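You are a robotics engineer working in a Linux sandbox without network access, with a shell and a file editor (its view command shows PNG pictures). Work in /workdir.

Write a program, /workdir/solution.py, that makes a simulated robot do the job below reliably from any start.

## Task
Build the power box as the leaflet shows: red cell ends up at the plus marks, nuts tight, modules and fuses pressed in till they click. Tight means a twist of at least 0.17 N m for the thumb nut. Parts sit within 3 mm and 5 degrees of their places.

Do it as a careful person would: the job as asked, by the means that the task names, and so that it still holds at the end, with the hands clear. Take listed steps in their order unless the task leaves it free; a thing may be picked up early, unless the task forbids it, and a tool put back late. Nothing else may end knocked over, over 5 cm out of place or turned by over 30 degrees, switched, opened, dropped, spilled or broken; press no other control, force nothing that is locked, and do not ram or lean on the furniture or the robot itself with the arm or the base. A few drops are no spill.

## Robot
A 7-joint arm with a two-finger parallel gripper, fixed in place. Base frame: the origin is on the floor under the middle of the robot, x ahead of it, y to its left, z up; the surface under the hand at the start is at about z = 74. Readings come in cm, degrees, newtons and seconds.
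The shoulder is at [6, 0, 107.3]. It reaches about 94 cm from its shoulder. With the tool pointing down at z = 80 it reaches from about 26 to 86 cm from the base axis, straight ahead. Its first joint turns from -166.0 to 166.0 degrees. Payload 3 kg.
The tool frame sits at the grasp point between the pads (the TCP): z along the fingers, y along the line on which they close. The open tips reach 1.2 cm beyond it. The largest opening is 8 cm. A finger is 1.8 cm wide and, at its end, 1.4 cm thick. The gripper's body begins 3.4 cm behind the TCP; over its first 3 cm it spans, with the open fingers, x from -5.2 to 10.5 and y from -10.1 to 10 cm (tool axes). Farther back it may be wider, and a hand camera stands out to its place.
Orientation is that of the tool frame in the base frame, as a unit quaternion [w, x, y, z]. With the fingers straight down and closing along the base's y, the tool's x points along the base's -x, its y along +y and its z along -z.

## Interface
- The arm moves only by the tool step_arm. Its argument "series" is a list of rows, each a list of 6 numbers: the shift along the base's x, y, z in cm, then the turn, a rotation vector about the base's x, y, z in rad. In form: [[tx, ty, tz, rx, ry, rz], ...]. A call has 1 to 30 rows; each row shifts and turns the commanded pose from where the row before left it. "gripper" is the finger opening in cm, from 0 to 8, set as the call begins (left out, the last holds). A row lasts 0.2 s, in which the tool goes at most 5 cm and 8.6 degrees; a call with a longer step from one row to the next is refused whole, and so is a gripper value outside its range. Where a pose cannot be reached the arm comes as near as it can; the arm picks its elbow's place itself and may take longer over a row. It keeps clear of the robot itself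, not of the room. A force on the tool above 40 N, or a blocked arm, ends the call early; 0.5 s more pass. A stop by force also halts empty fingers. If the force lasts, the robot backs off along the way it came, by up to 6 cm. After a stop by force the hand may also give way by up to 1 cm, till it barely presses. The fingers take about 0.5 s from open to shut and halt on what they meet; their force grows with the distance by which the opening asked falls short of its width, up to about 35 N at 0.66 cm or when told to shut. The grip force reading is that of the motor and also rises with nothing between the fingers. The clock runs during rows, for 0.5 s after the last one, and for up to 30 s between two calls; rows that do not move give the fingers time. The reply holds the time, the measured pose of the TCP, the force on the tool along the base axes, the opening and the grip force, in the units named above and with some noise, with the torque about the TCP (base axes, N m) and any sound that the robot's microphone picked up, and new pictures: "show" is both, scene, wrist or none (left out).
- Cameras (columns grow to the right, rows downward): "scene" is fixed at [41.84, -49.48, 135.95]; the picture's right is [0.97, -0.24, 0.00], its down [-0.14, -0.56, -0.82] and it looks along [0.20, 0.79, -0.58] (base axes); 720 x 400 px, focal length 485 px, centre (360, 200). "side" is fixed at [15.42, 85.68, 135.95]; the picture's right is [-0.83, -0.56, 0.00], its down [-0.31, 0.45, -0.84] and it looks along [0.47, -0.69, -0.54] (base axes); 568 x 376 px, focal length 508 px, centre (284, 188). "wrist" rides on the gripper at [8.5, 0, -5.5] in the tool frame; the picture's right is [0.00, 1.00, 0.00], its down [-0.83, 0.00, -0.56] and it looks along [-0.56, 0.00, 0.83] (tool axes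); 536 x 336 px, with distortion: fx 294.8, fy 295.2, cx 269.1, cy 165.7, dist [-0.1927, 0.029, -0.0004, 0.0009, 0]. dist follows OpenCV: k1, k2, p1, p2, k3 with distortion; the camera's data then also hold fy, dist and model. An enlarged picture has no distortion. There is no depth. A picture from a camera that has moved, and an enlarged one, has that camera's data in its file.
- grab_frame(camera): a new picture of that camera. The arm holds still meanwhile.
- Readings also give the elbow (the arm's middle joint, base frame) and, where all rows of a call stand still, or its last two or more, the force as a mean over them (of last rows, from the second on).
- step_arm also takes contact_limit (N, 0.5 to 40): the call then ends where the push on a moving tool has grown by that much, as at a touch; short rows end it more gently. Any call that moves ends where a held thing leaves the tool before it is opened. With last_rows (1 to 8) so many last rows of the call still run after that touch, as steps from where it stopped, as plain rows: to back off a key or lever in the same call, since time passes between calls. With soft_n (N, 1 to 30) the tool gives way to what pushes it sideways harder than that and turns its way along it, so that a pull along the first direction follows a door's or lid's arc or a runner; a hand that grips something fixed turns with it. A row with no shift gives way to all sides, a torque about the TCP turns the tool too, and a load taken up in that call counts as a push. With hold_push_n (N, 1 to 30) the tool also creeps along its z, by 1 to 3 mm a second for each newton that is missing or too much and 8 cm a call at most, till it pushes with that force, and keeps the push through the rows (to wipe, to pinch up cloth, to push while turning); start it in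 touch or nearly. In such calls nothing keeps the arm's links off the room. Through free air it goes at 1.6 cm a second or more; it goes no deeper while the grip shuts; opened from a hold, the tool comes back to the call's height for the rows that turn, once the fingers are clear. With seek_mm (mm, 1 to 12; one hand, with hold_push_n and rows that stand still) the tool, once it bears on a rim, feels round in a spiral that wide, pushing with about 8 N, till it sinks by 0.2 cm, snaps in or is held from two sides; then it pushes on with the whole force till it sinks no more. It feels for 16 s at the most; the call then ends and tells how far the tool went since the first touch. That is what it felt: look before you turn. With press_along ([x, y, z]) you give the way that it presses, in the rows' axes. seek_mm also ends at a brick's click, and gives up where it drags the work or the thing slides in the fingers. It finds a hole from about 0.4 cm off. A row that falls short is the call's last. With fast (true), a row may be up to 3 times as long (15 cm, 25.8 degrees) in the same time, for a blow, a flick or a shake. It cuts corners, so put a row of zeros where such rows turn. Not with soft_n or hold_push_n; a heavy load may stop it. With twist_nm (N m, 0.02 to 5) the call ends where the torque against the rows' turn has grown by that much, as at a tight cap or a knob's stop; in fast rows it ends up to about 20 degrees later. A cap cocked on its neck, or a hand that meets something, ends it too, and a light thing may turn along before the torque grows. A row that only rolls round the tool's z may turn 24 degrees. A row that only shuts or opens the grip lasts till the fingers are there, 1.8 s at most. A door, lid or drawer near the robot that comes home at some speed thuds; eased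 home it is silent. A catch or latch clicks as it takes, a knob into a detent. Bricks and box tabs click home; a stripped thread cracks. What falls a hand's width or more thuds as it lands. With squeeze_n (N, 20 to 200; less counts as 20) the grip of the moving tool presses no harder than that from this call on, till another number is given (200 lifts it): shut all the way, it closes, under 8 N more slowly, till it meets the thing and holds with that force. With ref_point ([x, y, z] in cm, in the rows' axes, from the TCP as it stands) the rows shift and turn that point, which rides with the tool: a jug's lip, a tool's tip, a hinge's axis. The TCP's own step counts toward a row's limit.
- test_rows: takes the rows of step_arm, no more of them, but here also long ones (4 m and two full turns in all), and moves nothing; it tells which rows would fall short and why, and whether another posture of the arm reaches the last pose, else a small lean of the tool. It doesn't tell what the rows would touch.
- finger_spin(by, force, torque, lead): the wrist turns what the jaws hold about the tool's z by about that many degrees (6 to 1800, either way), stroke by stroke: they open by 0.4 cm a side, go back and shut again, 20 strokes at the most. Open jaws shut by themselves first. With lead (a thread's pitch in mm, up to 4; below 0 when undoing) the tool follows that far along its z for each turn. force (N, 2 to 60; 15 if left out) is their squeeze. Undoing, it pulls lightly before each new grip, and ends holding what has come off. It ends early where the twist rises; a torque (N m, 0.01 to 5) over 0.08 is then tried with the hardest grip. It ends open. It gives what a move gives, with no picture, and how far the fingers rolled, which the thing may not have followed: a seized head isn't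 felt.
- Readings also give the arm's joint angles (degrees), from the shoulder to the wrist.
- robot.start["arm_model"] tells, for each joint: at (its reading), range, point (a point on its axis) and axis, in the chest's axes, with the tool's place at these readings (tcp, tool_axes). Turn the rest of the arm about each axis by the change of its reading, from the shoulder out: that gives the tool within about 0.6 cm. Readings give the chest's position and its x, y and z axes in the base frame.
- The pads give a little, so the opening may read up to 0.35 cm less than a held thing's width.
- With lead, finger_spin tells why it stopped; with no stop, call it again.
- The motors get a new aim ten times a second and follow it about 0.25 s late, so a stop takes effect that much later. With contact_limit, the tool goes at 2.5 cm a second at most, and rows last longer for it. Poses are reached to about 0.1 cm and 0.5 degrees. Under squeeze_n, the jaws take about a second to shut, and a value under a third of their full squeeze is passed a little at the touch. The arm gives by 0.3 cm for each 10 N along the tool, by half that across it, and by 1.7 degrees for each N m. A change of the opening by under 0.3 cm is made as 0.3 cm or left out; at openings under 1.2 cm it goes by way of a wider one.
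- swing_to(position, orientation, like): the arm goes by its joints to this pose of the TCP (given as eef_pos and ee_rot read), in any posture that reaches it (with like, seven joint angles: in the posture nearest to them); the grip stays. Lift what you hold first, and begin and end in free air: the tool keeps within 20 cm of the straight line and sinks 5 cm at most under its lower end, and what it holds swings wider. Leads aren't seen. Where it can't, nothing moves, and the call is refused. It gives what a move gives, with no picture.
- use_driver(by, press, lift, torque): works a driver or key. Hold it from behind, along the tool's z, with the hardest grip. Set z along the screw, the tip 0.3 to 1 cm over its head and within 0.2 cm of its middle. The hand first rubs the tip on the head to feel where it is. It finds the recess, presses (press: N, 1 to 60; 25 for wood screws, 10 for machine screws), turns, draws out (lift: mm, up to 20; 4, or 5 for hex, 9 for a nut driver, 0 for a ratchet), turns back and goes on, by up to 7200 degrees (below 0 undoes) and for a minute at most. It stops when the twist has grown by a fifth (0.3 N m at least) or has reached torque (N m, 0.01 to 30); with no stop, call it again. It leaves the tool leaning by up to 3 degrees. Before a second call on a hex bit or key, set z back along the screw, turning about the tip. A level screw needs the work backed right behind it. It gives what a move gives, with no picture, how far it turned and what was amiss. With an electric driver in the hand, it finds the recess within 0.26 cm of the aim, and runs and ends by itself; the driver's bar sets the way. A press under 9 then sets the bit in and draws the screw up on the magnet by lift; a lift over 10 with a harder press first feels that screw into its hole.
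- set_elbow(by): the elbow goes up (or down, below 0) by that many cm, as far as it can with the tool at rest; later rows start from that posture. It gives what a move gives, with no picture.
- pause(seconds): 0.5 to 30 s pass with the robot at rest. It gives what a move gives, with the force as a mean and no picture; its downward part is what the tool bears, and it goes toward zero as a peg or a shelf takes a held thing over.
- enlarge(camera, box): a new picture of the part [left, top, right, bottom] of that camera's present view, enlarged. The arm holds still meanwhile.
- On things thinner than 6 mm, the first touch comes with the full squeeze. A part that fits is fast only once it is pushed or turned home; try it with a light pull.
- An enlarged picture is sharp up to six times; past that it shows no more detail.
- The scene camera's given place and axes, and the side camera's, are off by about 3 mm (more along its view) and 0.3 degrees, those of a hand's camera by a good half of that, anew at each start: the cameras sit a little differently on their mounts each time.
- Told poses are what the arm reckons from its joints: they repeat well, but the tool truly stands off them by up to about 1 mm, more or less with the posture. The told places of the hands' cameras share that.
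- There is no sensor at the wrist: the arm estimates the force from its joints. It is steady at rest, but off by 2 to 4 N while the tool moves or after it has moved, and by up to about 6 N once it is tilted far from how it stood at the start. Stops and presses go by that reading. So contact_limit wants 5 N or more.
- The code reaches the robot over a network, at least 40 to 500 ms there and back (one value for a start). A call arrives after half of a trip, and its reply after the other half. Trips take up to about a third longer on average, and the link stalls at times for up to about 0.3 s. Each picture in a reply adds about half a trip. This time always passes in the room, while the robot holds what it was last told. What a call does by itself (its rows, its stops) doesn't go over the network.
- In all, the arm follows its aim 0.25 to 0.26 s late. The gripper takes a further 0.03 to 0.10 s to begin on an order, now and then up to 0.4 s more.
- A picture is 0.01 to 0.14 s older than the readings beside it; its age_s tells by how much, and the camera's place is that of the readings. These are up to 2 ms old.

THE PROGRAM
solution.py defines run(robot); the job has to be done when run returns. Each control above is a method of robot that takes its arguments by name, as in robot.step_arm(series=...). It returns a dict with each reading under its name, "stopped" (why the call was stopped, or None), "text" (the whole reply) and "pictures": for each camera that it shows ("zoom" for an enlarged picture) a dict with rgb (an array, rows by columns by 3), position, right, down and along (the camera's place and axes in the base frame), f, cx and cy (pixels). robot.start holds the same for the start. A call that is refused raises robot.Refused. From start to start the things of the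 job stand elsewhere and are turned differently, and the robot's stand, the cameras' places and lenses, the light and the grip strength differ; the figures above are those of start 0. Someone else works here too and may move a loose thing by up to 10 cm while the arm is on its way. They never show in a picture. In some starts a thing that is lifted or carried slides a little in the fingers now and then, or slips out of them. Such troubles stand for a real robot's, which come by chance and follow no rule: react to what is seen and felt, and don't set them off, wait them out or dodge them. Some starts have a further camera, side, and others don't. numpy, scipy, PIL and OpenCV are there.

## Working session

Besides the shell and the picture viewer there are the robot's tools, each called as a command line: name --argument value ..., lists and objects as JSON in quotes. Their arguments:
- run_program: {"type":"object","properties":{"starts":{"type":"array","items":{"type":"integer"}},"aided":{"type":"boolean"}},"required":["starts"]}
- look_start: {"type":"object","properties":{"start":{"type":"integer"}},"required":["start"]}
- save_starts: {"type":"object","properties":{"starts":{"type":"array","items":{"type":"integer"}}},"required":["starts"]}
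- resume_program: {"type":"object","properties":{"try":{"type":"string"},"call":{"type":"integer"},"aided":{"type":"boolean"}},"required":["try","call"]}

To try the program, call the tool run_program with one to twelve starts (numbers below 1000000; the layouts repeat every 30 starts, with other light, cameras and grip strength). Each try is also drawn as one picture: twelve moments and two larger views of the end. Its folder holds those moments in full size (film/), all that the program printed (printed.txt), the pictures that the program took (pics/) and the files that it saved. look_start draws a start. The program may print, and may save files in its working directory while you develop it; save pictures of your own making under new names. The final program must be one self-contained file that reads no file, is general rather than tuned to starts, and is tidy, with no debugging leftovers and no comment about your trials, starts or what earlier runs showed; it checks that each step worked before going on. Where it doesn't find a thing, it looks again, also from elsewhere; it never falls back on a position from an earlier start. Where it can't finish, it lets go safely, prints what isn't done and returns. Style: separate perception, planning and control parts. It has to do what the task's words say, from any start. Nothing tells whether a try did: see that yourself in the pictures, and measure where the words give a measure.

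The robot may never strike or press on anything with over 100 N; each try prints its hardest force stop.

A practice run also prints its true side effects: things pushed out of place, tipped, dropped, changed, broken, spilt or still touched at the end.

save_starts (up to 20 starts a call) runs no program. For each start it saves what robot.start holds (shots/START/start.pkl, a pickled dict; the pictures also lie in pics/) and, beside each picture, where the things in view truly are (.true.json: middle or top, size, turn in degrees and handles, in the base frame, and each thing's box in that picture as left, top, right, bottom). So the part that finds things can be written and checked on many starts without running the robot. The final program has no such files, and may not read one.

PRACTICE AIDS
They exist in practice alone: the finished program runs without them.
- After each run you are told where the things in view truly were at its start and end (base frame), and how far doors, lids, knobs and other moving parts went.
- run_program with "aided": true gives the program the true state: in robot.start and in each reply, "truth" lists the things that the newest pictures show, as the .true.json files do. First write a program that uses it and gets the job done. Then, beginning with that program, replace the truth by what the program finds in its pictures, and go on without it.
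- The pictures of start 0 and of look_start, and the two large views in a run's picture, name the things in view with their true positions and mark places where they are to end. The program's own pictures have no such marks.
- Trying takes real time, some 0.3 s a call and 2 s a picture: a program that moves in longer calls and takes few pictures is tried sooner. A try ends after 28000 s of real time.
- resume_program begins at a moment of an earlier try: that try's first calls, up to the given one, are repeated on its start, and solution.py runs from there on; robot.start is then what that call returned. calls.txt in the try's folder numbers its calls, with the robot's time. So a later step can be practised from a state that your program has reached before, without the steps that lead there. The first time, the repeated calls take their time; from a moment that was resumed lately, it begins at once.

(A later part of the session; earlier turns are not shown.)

run_program --starts '[1,2,5,7]' --aided true

```text
start 1: the program ran to its end; ended at 1256 s after 520 calls; force stops 0; side effects: none; picture: runs/031_start1/film.png
truly, at the start (base frame, cm): 
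truly, at the end (base frame, cm): power box case middle [71.9, 17.0, 79.8], turned -80.0 degrees; battery cell middle [68.2, 25.0, 79.0], turned -24.0 degrees; battery cell middle [72.6, 25.9, 79.0], turned 24.0 degrees; battery cell middle [69.1, 19.4, 79.0], turned -116.0 degrees; battery cell middle [73.6, 20.4, 79.0], turned 22.0 degrees; copper link middle [70.4, 25.4, 83.1], turned -80.0 degrees; copper link middle [71.4, 19.9, 83.1], turned 100.0 degrees; clamp plate middle [70.8, 22.8, 84.3], turned 101.0 degrees; thumb nut middle [71.4, 20.0, 85.6], turned 165.0 degrees; thumb nut middle [70.4, 25.5, 85.6], turned -70.0 degrees; yellow fuse middle [69.0, 13.6, 78.2], turned -80.0 degrees; green fuse middle [69.6, 10.2, 78.2], turned 100.0 degrees; orange fuse middle [70.2, 6.7, 78.2], turned -79.0 degrees; usb module middle [75.5, 13.9, 77.5], turned -80.0 degrees; lamp module middle [76.5, 8.6, 77.5], turned 15.0 degrees; fuse holder middle [70.3, -7.1, 75.1], turned -83.0 degrees
green fuse [57.9, -12.3, 74.5] 0 [0.0, 0.8, 0.79, 0.57, 0.0, 0.0]
[490 1202s] PLAN green fuse [58.3, -14.0, 74.5] stage [58.0, -4.0] yaw -75>-45 pitch -48>42 w 2.9 open 4.9 level 5 true-est [-0.44, 0.08, 1.24] tilt 0/90 dyaw 0
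[493 1211s]  scene + [('green fuse', [58.0, -14.0, 75.0])] - [('thumb nut', [58.0, -14.0, 75.0]), ('green fuse', [58.0, -14.0, 74.0])]
[493 1211s]        confirm thumb nut [57.8, -14.3, 74.0] 1 [0.0, -0.05, 0.76, 0.21, 0.0, 0.0]
[493 1211s]        confirm green fuse [57.8, -12.6, 74.5] 0 [0.0, -0.78, 1.0, 0.28, 0.0, 0.0]
[493 1211s]        green fuse [56.0, -14.2, 75.5] 0 [1.49, 0.47, 1.0, 0.75, 0.1, 0.01]
[493 1211s]        thumb nut [58.3, -14.3, 74.0] 1 [0.85, 0.28, 0.61, 0.02, 0.0, 0.0]
setback: the green fuse is not where it was
[496 1218s]  scene + [('green fuse', [58.0, -14.0, 76.0])] - [('green fuse', [58.0, -14.0, 75.0])]
[496 1218s]        confirm green fuse [56.1, -14.0, 75.5] 0 [0.0, 0.59, 1.0, 0.45, 0.0, 0.0]
[496 1218s]        green fuse [57.9, -13.1, 77.4] -1 [5.66, 0.96, 1.0, 0.69, -0.03, 0.01]
[496 1218s]        green fuse [58.0, -13.8, 74.0] 1 [4.9, 0.84, 1.0, 0.96, 0.24, 0.0]
[496 1218s]        green fuse [57.9, -13.1, 77.4] -1 [5.57, 0.94, 1.0, 0.69, -0.03, 0.01]
[496 1218s]        green fuse [57.9, -13.1, 77.4] -1 [5.52, 0.93, 1.0, 0.69, -0.05, 0.01]
[496 1218s]        green fuse [58.0, -13.8, 74.0] 1 [4.67, 0.8, 1.0, 0.96, 0.24, 0.0]
[496 1218s]        green fuse [58.0, -13.8, 74.0] 1 [4.65, 0.79, 1.0, 0.96, 0.24, 0.0]
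[496 1218s]        green fuse [58.0, -14.9, 74.5] 0 [4.62, 0.66, 1.0, 0.46, 0.02, -0.0]
[497 1218s] PLAN green fuse [57.9, -13.8, 75.7] HOME yaw -255>-260 pitch -0>0 w 2.9 open 4.9 level 10 true-est [-0.04, -0.07, -0.01] tilt 0/0 dyaw 0
[500 1224s]  hover corr [0.04, 0.01] [[0.81, 1.0, 1.0]] true-est [-0.01, -0.04, -0.01] tilt 0/0 dyaw 0
[503 1230s]  gap 2.81 [-0.9, -0.3, 0.4]
[506 1234s]  hold: nominal true-est [-0.02, -0.03, -0.01] tilt 1/0 dyaw -0
[506 1234s]     tight [-0.0, 0.0, 0.03] [-0.1, -0.2, -0.0] sup 0.82 true-est [-0.02, -0.04, -0.04] tilt 1/1 dyaw -0
[506 1234s]     slid [-0.04, 0.0, 0.06] [-0.1, 0.4, 0.0] sup 0.8 true-est [0.02, -0.03, -0.07] tilt 1/0 dyaw -0
[506 1234s]    case [0.02, 0.03, -0.12] sup 0.97 true-est [-0.03, -0.02, 0.02] tilt 0/0 dyaw -0
[507 1237s]  ease_in True calls 1 [-0.0, -0.01, 0.04] [-2.2, -1.0, 3.4]
[518 1254s]    ! heard: snap
[519 1255s]  press 0.0 [-2.4, -1.3, 13.8] clicks 1
in place: the green fuse
the power box is built
[520 1256s] END real 1372 cpu 88

start 2: the program ran to its end; ended at 1324 s after 461 calls; force stops 0; side effects: none; picture: runs/031_start2/film.png
truly, at the start (base frame, cm): power box case middle [66.0, 5.5, 79.8], turned -91.0 degrees; battery cell middle [66.9, 23.2, 77.5], turned 10.0 degrees; battery cell middle [80.5, 22.3, 75.6], turned 12.0 degrees; battery cell middle [74.7, 22.1, 77.5], turned -85.0 degrees; battery cell middle [60.4, 32.7, 77.5], turned -20.0 degrees; copper link middle [47.4, 20.3, 74.6], turned -78.0 degrees; copper link middle [74.2, 38.9, 74.6], turned 164.0 degrees; clamp plate middle [47.6, 2.6, 74.5], turned -84.0 degrees; thumb nut middle [46.3, 13.8, 74.8], turned -81.0 degrees; thumb nut middle [54.2, 10.1, 74.8], turned 79.0 degrees; yellow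 fuse middle [54.9, -15.9, 74.4], turned 19.0 degrees; green fuse middle [56.1, -32.9, 74.4], turned 144.0 degrees; orange fuse middle [70.2, -15.2, 74.4], turned -6.0 degrees; usb module middle [71.5, -24.0, 76.0], turned 159.0 degrees; lamp module middle [80.4, -11.9, 76.0], turned 166.0 degrees
truly, at the end (base frame, cm): power box case middle [66.0, 5.6, 79.8], turned -91.0 degrees; battery cell middle [63.8, 14.2, 79.0], turned 10.0 degrees; battery cell middle [63.8, 8.7, 79.0], turned 155.0 degrees; battery cell middle [68.4, 14.1, 79.0], turned -86.0 degrees; battery cell middle [68.4, 8.5, 79.0], turned -35.0 degrees; copper link middle [66.1, 14.2, 83.1], turned -91.0 degrees; copper link middle [66.1, 8.5, 83.1], turned 89.0 degrees; clamp plate middle [66.1, 11.3, 84.3], turned -91.0 degrees; thumb nut middle [66.0, 8.6, 85.6], turned -156.0 degrees; thumb nut middle [66.1, 14.2, 85.6], turned 53.0 degrees; yellow fuse middle [62.5, 2.8, 78.2], turned -91.0 degrees; green fuse middle [62.4, -0.7, 78.2], turned 89.0 degrees; orange fuse middle [62.4, -4.2, 78.2], turned -91.0 degrees; usb module middle [68.9, 1.8, 77.5], turned -90.0 degrees; lamp module middle [68.9, -3.6, 77.5], turned 166.0 degrees; fuse holder middle [63.0, -18.5, 75.1], turned -90.0 degrees
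-32.0] yaw -215>75 pitch 30>-60 w 2.9 open 4.9 level 5 true-est [0.08, -0.01, -0.13] tilt 90/90 dyaw 0
[409 1212s]  hover corr [0.22, 0.13] [[0.77, 1.0, 0.92]] true-est [-0.11, 0.09, -0.13] tilt 90/90 dyaw 0
[412 1218s]  gap 2.78 [-0.9, -1.1, -0.2]
[414 1223s]  hold: nominal true-est [-0.08, -0.04, 0.12] tilt 0/0 dyaw -0
[414 1223s]     tight [-0.02, -0.02, 0.01] [-0.1, -0.2, 0.0] sup 0.52 true-est [-0.06, -0.03, 0.11] tilt 0/0 dyaw -0
[414 1223s]     slid [-0.15, -0.01, 0.35] [-0.1, 6.1, 0.0] sup 0.97 true-est [0.07, -0.03, -0.22] tilt 0/6 dyaw -0
[416 1228s]  release: tool-goal [0.07, 0.09, -0.21, -0.07, -0.01, 0.06] [1.1, 1.5, -1.6]
[421 1237s]  scene + [('green fuse', [53.0, -34.0, 75.0])] - [('green fuse', [54.0, -32.0, 76.0])]
[421 1237s]        confirm green fuse [54.0, -32.0, 74.1] 1 [0.0, -1.0, 1.0, 0.0, 0.0, 0.0]
[421 1237s]        green fuse [53.8, -32.8, 74.5] 0 [6.56, 0.94, 1.0, 1.0, 0.33, -0.0]
[421 1237s]        green fuse [53.8, -32.8, 74.5] 0 [6.47, 0.93, 1.0, 1.0, 0.34, -0.0]
[422 1237s] PLAN green fuse [53.3, -34.5, 74.5] stage [54.0, -32.0] yaw -105>-75 pitch -48>42 w 2.9 open 4.9 level 5 true-est [0.08, -0.03, -0.13] tilt 90/90 dyaw 0
[425 1248s]  hover corr [0.03, 0.1] [[0.99, 1.0, 1.0]] true-est [0.06, -0.02, -0.13] tilt 90/90 dyaw 0
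[428 1254s]  gap 2.82 [-1.0, -0.6, 0.2]
[430 1259s]  hold: nominal true-est [-0.07, 0.03, 0.1] tilt 0/0 dyaw 1
[430 1259s]     tight [-0.01, 0.0, 0.06] [-0.1, 1.1, 0.2] sup 0.9 true-est [-0.06, 0.02, 0.04] tilt 0/1 dyaw 1
[432 1264s]  release: tool-goal [-0.05, -0.06, -0.12, -0.18, -0.04, 0.2] [1.0, 2.4, -3.0]
[438 1273s] PLAN green fuse [53.9, -32.1, 75.8] HOME yaw -255>89 pitch -0>0 w 2.9 open 4.9 level 10 true-est [0.07, 0.02, -0.08] tilt 0/0 dyaw 1
[441 1284s]  hover corr [0.12, 0.87] [[0.84, 1.0, 1.0]] true-est [-0.02, 0.1, -0.08] tilt 0/0 dyaw -0
[444 1291s]  gap 2.82 [-1.7, 0.9, -1.3]
[447 1296s]  hold: nominal true-est [-0.17, 0.02, 0.06] tilt 1/0 dyaw -0
[447 1296s]     tight [-0.06, 0.01, 0.04] [0.1, -0.0, 0.0] sup 0.83 true-est [-0.11, 0.01, 0.02] tilt 1/0 dyaw -0
[447 1296s]     slid [-0.12, 0.01, 0.1] [0.0, 0.7, 0.0] sup 0.85 true-est [-0.04, 0.01, -0.04] tilt 1/1 dyaw -0
[447 1296s]    case [0.0, -0.0, -0.0] sup 1.0 true-est [0.0, 0.11, -0.06] tilt 0/0 dyaw -0
[448 1300s]  ease_in True calls 1 [0.02, 0.01, 0.01] [-1.9, -0.1, 3.0]
[459 1321s]    ! heard: snap
[460 1322s]  press -0.04 [-3.3, -1.3, 12.5] clicks 1
in place: the green fuse
the power box is built
[461 1324s] END real 1405 cpu 52

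start 5: the program ran to its end; ended at 1227 s after 469 calls; force stops 0; side effects: none; picture: runs/031_start5/film.png
truly, at the start (base frame, cm): power box case middle [66.9, 19.3, 79.8], turned -92.0 degrees; battery cell middle [69.2, 39.5, 77.5], turned -15.0 degrees; battery cell middle [81.5, 24.5, 75.6], turned -166.0 degrees; battery cell middle [49.8, 39.9, 75.6], turned 157.0 degrees; battery cell middle [82.2, 46.3, 77.5], turned -3.0 degrees; copper link middle [51.9, 17.7, 74.6], turned -82.0 degrees; copper link middle [57.7, 42.7, 74.6], turned -4.0 degrees; clamp plate middle [50.9, 6.4, 74.5], turned 11.0 degrees; thumb nut middle [55.6, 32.2, 74.8], turned -93.0 degrees; thumb nut middle [49.7, 30.0, 74.8], turned -95.0 degrees; yellow fuse middle [60.3, -6.5, 76.1], turned -71.0 degrees; green fuse middle [79.7, -8.3, 74.4], turned 131.0 degrees; orange fuse middle [64.2, 2.7, 74.4], turned 171.0 degrees; usb module middle [72.3, -16.3, 76.0], turned -59.0 degrees; lamp module middle [73.9, 2.5, 76.0], turned -154.0 degrees; fuse holder middle [60.3, -6.5, 75.1], turned -71.0 degrees
truly, at the end (base frame, cm): power box case middle [66.9, 19.3, 79.8], turned -92.0 degrees; battery cell middle [64.9, 28.0, 79.0], turned -16.0 degrees; battery cell middle [69.5, 27.8, 79.0], turned 155.0 degrees; battery cell middle [64.7, 22.4, 79.0], turned 73.0 degrees; battery cell middle [69.3, 22.2, 79.0], turned -36.0 degrees; copper link middle [67.1, 27.9, 83.1], turned -92.0 degrees; copper link middle [67.0, 22.3, 83.1], turned -92.0 degrees; clamp plate middle [67.1, 25.2, 84.3], turned 88.0 degrees; thumb nut middle [67.2, 27.9, 85.6], turned 132.0 degrees; thumb nut middle [67.0, 22.3, 85.6], turned -95.0 degrees; yellow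 fuse middle [63.3, 16.6, 78.2], turned -93.0 degrees; green fuse middle [63.1, 13.1, 78.2], turned -93.0 degrees; orange fuse middle [63.0, 9.6, 78.2], turned -93.0 degrees; usb module middle [69.7, 15.5, 77.5], turned -93.0 degrees; lamp module middle [69.5, 10.1, 77.6], turned -141.0 degrees; fuse holder middle [60.4, -6.5, 75.1], turned -71.0 degrees
, -1.0, 75.0])] - [('green fuse', [70.0, -4.0, 76.0])]
[412 1118s]        confirm green fuse [70.0, -4.0, 74.1] 1 [0.0, -1.0, 1.0, 0.0, 0.0, 0.0]
[412 1118s]        green fuse [69.7, -2.7, 74.5] 0 [6.6, 0.97, 1.0, 1.0, 0.25, -0.0]
[412 1118s]        green fuse [69.7, -2.7, 74.5] 0 [6.43, 0.95, 1.0, 1.0, 0.25, -0.0]
[413 1118s] PLAN green fuse [69.2, -1.0, 74.5] stage [70.0, -0.0] yaw -75>75 pitch -12>-12 w 2.9 open 4.9 level 5 true-est [0.08, -0.09, -0.13] tilt 90/90 dyaw 0
[416 1127s]  hover corr [0.06, 0.35] [[0.8, 1.0, 0.96]] true-est [0.08, -0.14, -0.13] tilt 90/90 dyaw 0
[419 1133s]  gap 2.81 [1.3, -1.3, 1.5]
[422 1140s]  hold: nominal true-est [-0.08, -0.06, 0.02] tilt 90/90 dyaw 0
[422 1140s]     tight [-0.11, -0.03, 0.03] [-0.1, 0.2, 0.1] sup 1.0 true-est [0.02, -0.03, -0.01] tilt 90/90 dyaw 0
[424 1144s]  release: tool-goal [0.1, 0.01, -0.06, -0.02, 0.12, -0.29] [0.2, -0.1, 3.0]
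[430 1150s] PLAN green fuse [70.1, -2.0, 74.5] stage [70.0, -2.0] yaw 75>-60 pitch 30>-60 w 2.9 open 4.9 level 5 true-est [-0.03, -0.0, -0.13] tilt 90/90 dyaw 0
[433 1161s]  hover corr [0.17, 0.16] [[0.81, 1.0, 0.88]] true-est [0.07, 0.14, -0.13] tilt 90/90 dyaw 0
[436 1166s]  gap 2.81 [1.5, -1.4, 0.1]
[438 1172s]  hold: nominal true-est [-0.15, 0.0, 0.21] tilt 0/0 dyaw 0
[438 1172s]     tight [0.1, -0.02, 0.02] [-0.1, 1.2, -0.1] sup 0.58 true-est [-0.24, 0.02, 0.19] tilt 0/1 dyaw 0
[438 1172s]     slid [-0.14, 0.01, 0.25] [0.0, 1.5, 0.1] sup 1.0 true-est [-0.0, -0.01, -0.04] tilt 0/2 dyaw 0
[440 1176s]  release: tool-goal [0.01, 0.03, -0.17, -0.11, 0.01, 0.0] [2.1, 1.0, 0.2]
[446 1183s] PLAN green fuse [70.0, -2.1, 75.8] HOME yaw -241>88 pitch -0>0 w 2.9 open 4.9 level 10 true-est [0.02, -0.04, -0.08] tilt 0/0 dyaw 1
[449 1193s]  hover corr [0.11, 0.85] [[0.8, 1.0, 1.0]] true-est [-0.08, -0.0, -0.08] tilt 0/0 dyaw -0
[452 1198s]  gap 2.81 [1.1, 0.1, 1.2]
[455 1202s]  hold: nominal true-est [-0.1, 0.03, 0.13] tilt 0/0 dyaw -0
[455 1202s]     tight [-0.06, 0.01, 0.05] [-0.1, -0.8, 0.1] sup 0.81 true-est [-0.03, 0.02, 0.08] tilt 0/1 dyaw 0
[455 1202s]     slid [-0.17, -0.01, 0.13] [-0.1, 0.1, 0.1] sup 0.85 true-est [0.07, 0.04, -0.0] tilt 0/0 dyaw 0
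[455 1202s]    case [0.01, -0.18, -0.02] sup 0.98 true-est [0.04, 0.07, -0.06] tilt 0/0 dyaw 0
[456 1206s]  ease_in True calls 1 [-0.04, -0.0, -0.01] [-1.2, -1.8, 5.9]
[466 1224s]    ! heard: snap
[468 1226s]  press -0.02 [-4.5, -0.8, 13.2] clicks 1
in place: the green fuse
the power box is built
[469 1227s] END real 1269 cpu 45

start 7: the program ran to its end; ended at 1198 s after 481 calls; force stops 0; side effects: none; picture: runs/031_start7/film.png
truly, at the start (base frame, cm): power box case middle [69.3, 18.1, 79.8], turned -74.0 degrees; battery cell middle [65.1, 42.6, 77.5], turned 19.0 degrees; battery cell middle [78.4, 39.1, 75.6], turned -96.0 degrees; battery cell middle [64.6, 52.0, 75.6], turned -80.0 degrees; battery cell middle [70.9, 38.9, 77.5], turned 29.0 degrees; copper link middle [74.8, 47.3, 74.6], turned -143.0 degrees; copper link middle [45.7, 34.5, 74.6], turned 175.0 degrees; clamp plate middle [48.5, 13.2, 74.5], turned 108.0 degrees; thumb nut middle [53.3, 37.4, 74.8], turned -1.0 degrees; thumb nut middle [51.0, 32.0, 74.8], turned 90.0 degrees; yellow fuse middle [69.8, -5.8, 76.1], turned -100.0 degrees; green fuse middle [56.5, -10.4, 74.4], turned -34.0 degrees; orange fuse middle [57.0, -1.6, 74.4], turned -155.0 degrees; usb module middle [78.7, -11.0, 76.0], turned -1.0 degrees; lamp module middle [76.8, -3.0, 76.0], turned -83.0 degrees
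truly, at the end (base frame, cm): power box case middle [69.2, 18.1, 79.8], turned -74.0 degrees; battery cell middle [70.6, 21.6, 79.0], turned 5.0 degrees; battery cell middle [69.1, 26.9, 79.0], turned 114.0 degrees; battery cell middle [66.2, 20.3, 79.0], turned -60.0 degrees; battery cell middle [64.6, 25.6, 79.0], turned 14.0 degrees; copper link middle [68.4, 21.0, 83.1], turned -74.0 degrees; copper link middle [66.8, 26.3, 83.1], turned 106.0 degrees; clamp plate middle [67.6, 23.6, 84.3], turned 106.0 degrees; thumb nut middle [66.8, 26.3, 85.6], turned -143.0 degrees; thumb nut middle [68.4, 21.0, 85.6], turned 134.0 degrees; yellow fuse middle [66.6, 14.4, 78.2], turned -74.0 degrees; green fuse middle [67.6, 11.1, 78.2], turned -74.0 degrees; orange fuse middle [68.6, 7.7, 78.2], turned -74.0 degrees; usb module middle [73.1, 15.4, 77.5], turned -73.0 degrees; lamp module middle [74.6, 10.2, 77.6], turned -66.0 degrees; fuse holder middle [69.8, -5.8, 75.1], turned -100.0 degrees
8, -0.1, -0.04] [-0.6, -2.3, 3.3]
[416 1085s] PLAN orange fuse [60.0, -1.9, 75.7] HOME yaw -255>-254 pitch -0>-0 w 2.9 open 4.9 level 9 true-est [0.02, 0.23, -0.02] tilt 0/0 dyaw -0
[419 1092s]  hover corr [0.07, 0.43] [[0.92, 1.0, 1.0]] true-est [-0.03, 0.17, -0.02] tilt 0/0 dyaw 0
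[422 1098s]  gap 2.83 [-0.2, 1.2, 0.9]
[424 1100s]  hold: nominal true-est [-0.26, -0.05, 0.07] tilt 0/0 dyaw 1
[424 1100s]     tight [-0.03, 0.01, 0.06] [0.1, -0.7, -0.1] sup 0.63 true-est [-0.23, -0.06, 0.02] tilt 0/1 dyaw 1
[424 1100s]     slid [-0.11, 0.01, 0.12] [0.1, 0.4, -0.1] sup 0.66 true-est [-0.15, -0.06, -0.05] tilt 0/0 dyaw 1
[424 1100s]    case [0.01, 0.01, 0.26] sup 0.57 true-est [-0.09, 0.26, 0.0] tilt 0/0 dyaw 0
[425 1103s]  ease_in True calls 1 [-0.01, 0.03, 0.12] [-3.4, 1.2, 5.2]
[436 1121s]    ! heard: snap
[438 1123s]  press 0.01 [-2.6, -0.5, 15.7] clicks 1
in place: the orange fuse
[442 1126s] PLAN green fuse [56.5, -10.6, 74.5] stage [58.0, -12.0] yaw -34>-75 pitch 30>-60 w 2.9 open 4.9 level 5 true-est [0.03, 0.2, -0.07] tilt 90/90 dyaw 0
[445 1136s]  hover corr [0.05, 0.61] [[0.78, 1.0, 1.0]] true-est [0.07, 0.22, -0.07] tilt 90/90 dyaw 0
[448 1141s]  gap 2.81 [0.0, 2.0, 1.0]
[450 1145s]  hold: nominal true-est [0.07, 0.04, 0.09] tilt 0/0 dyaw 0
[450 1145s]     tight [-0.06, -0.02, -0.02] [-0.1, 0.4, 0.0] sup 0.54 true-est [0.13, 0.06, 0.11] tilt 0/0 dyaw 0
[450 1145s]     slid [-0.09, -0.02, 0.09] [-0.1, 2.8, 0.0] sup 1.0 true-est [0.16, 0.06, -0.0] tilt 0/3 dyaw 0
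[452 1150s]  release: tool-goal [0.06, -0.07, -0.16, -0.02, 0.05, -0.17] [0.4, -0.8, 1.6]
[458 1156s] PLAN green fuse [58.1, -12.2, 75.7] HOME yaw -256>-254 pitch -0>-0 w 2.9 open 4.9 level 11 true-est [0.04, 0.21, -0.02] tilt 0/0 dyaw 1
[461 1165s]  hover corr [0.1, 0.71] [[0.8, 1.0, 1.0]] true-est [-0.02, 0.28, -0.02] tilt 0/0 dyaw -0
[464 1171s]  gap 2.81 [0.5, 1.3, 1.2]
[467 1175s]  hold: nominal true-est [-0.25, -0.03, 0.01] tilt 0/0 dyaw 0
[467 1175s]     tight [-0.05, -0.0, 0.05] [0.1, -0.5, -0.1] sup 0.63 true-est [-0.21, -0.03, -0.05] tilt 0/1 dyaw 0
[467 1175s]     slid [-0.14, -0.01, 0.14] [0.0, 1.1, -0.1] sup 0.64 true-est [-0.11, -0.02, -0.13] tilt 0/1 dyaw 0
[467 1175s]    case [0.01, -0.01, 0.08] sup 0.98 true-est [-0.1, 0.27, 0.0] tilt 0/0 dyaw -0
[468 1178s]  ease_in True calls 1 [-0.02, 0.07, 0.0] [-0.8, 1.9, 5.4]
[479 1196s]    ! heard: snap
[480 1197s]  press 0.05 [-1.4, -0.7, 12.3] clicks 1
in place: the green fuse
the power box is built
[481 1198s] END real 1283 cpu 66
```

```bash
cd /workdir; ls; wc -l src/*; ls runs | tail -20
```

```text
dev
pics
runs
shots
solution.py
src
start0
view
   149 src/10_geometry.py
   220 src/20_models.py
   188 src/30_vision.py
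    23 src/35_calibration.py
   193 src/40_finding.py
   230 src/45_scene.py
    40 src/47_checks.py
    86 src/50_kinematics.py
    74 src/55_room.py
   241 src/60_transfers.py
   221 src/65_steps.py
   102 src/70_arm.py
   110 src/75_lookout.py
   268 src/80_hand.py
    95 src/90_job.py
  2240 total
019_start0
020_start0
021_start0
022_start0
023_start0
024_start0
025_start0
026_start0
027_start0
028_start19
028_start6
029_start1
029_start2
029_start3
029_start4
030_start1
031_start1
031_start2
031_start5
031_start7
```

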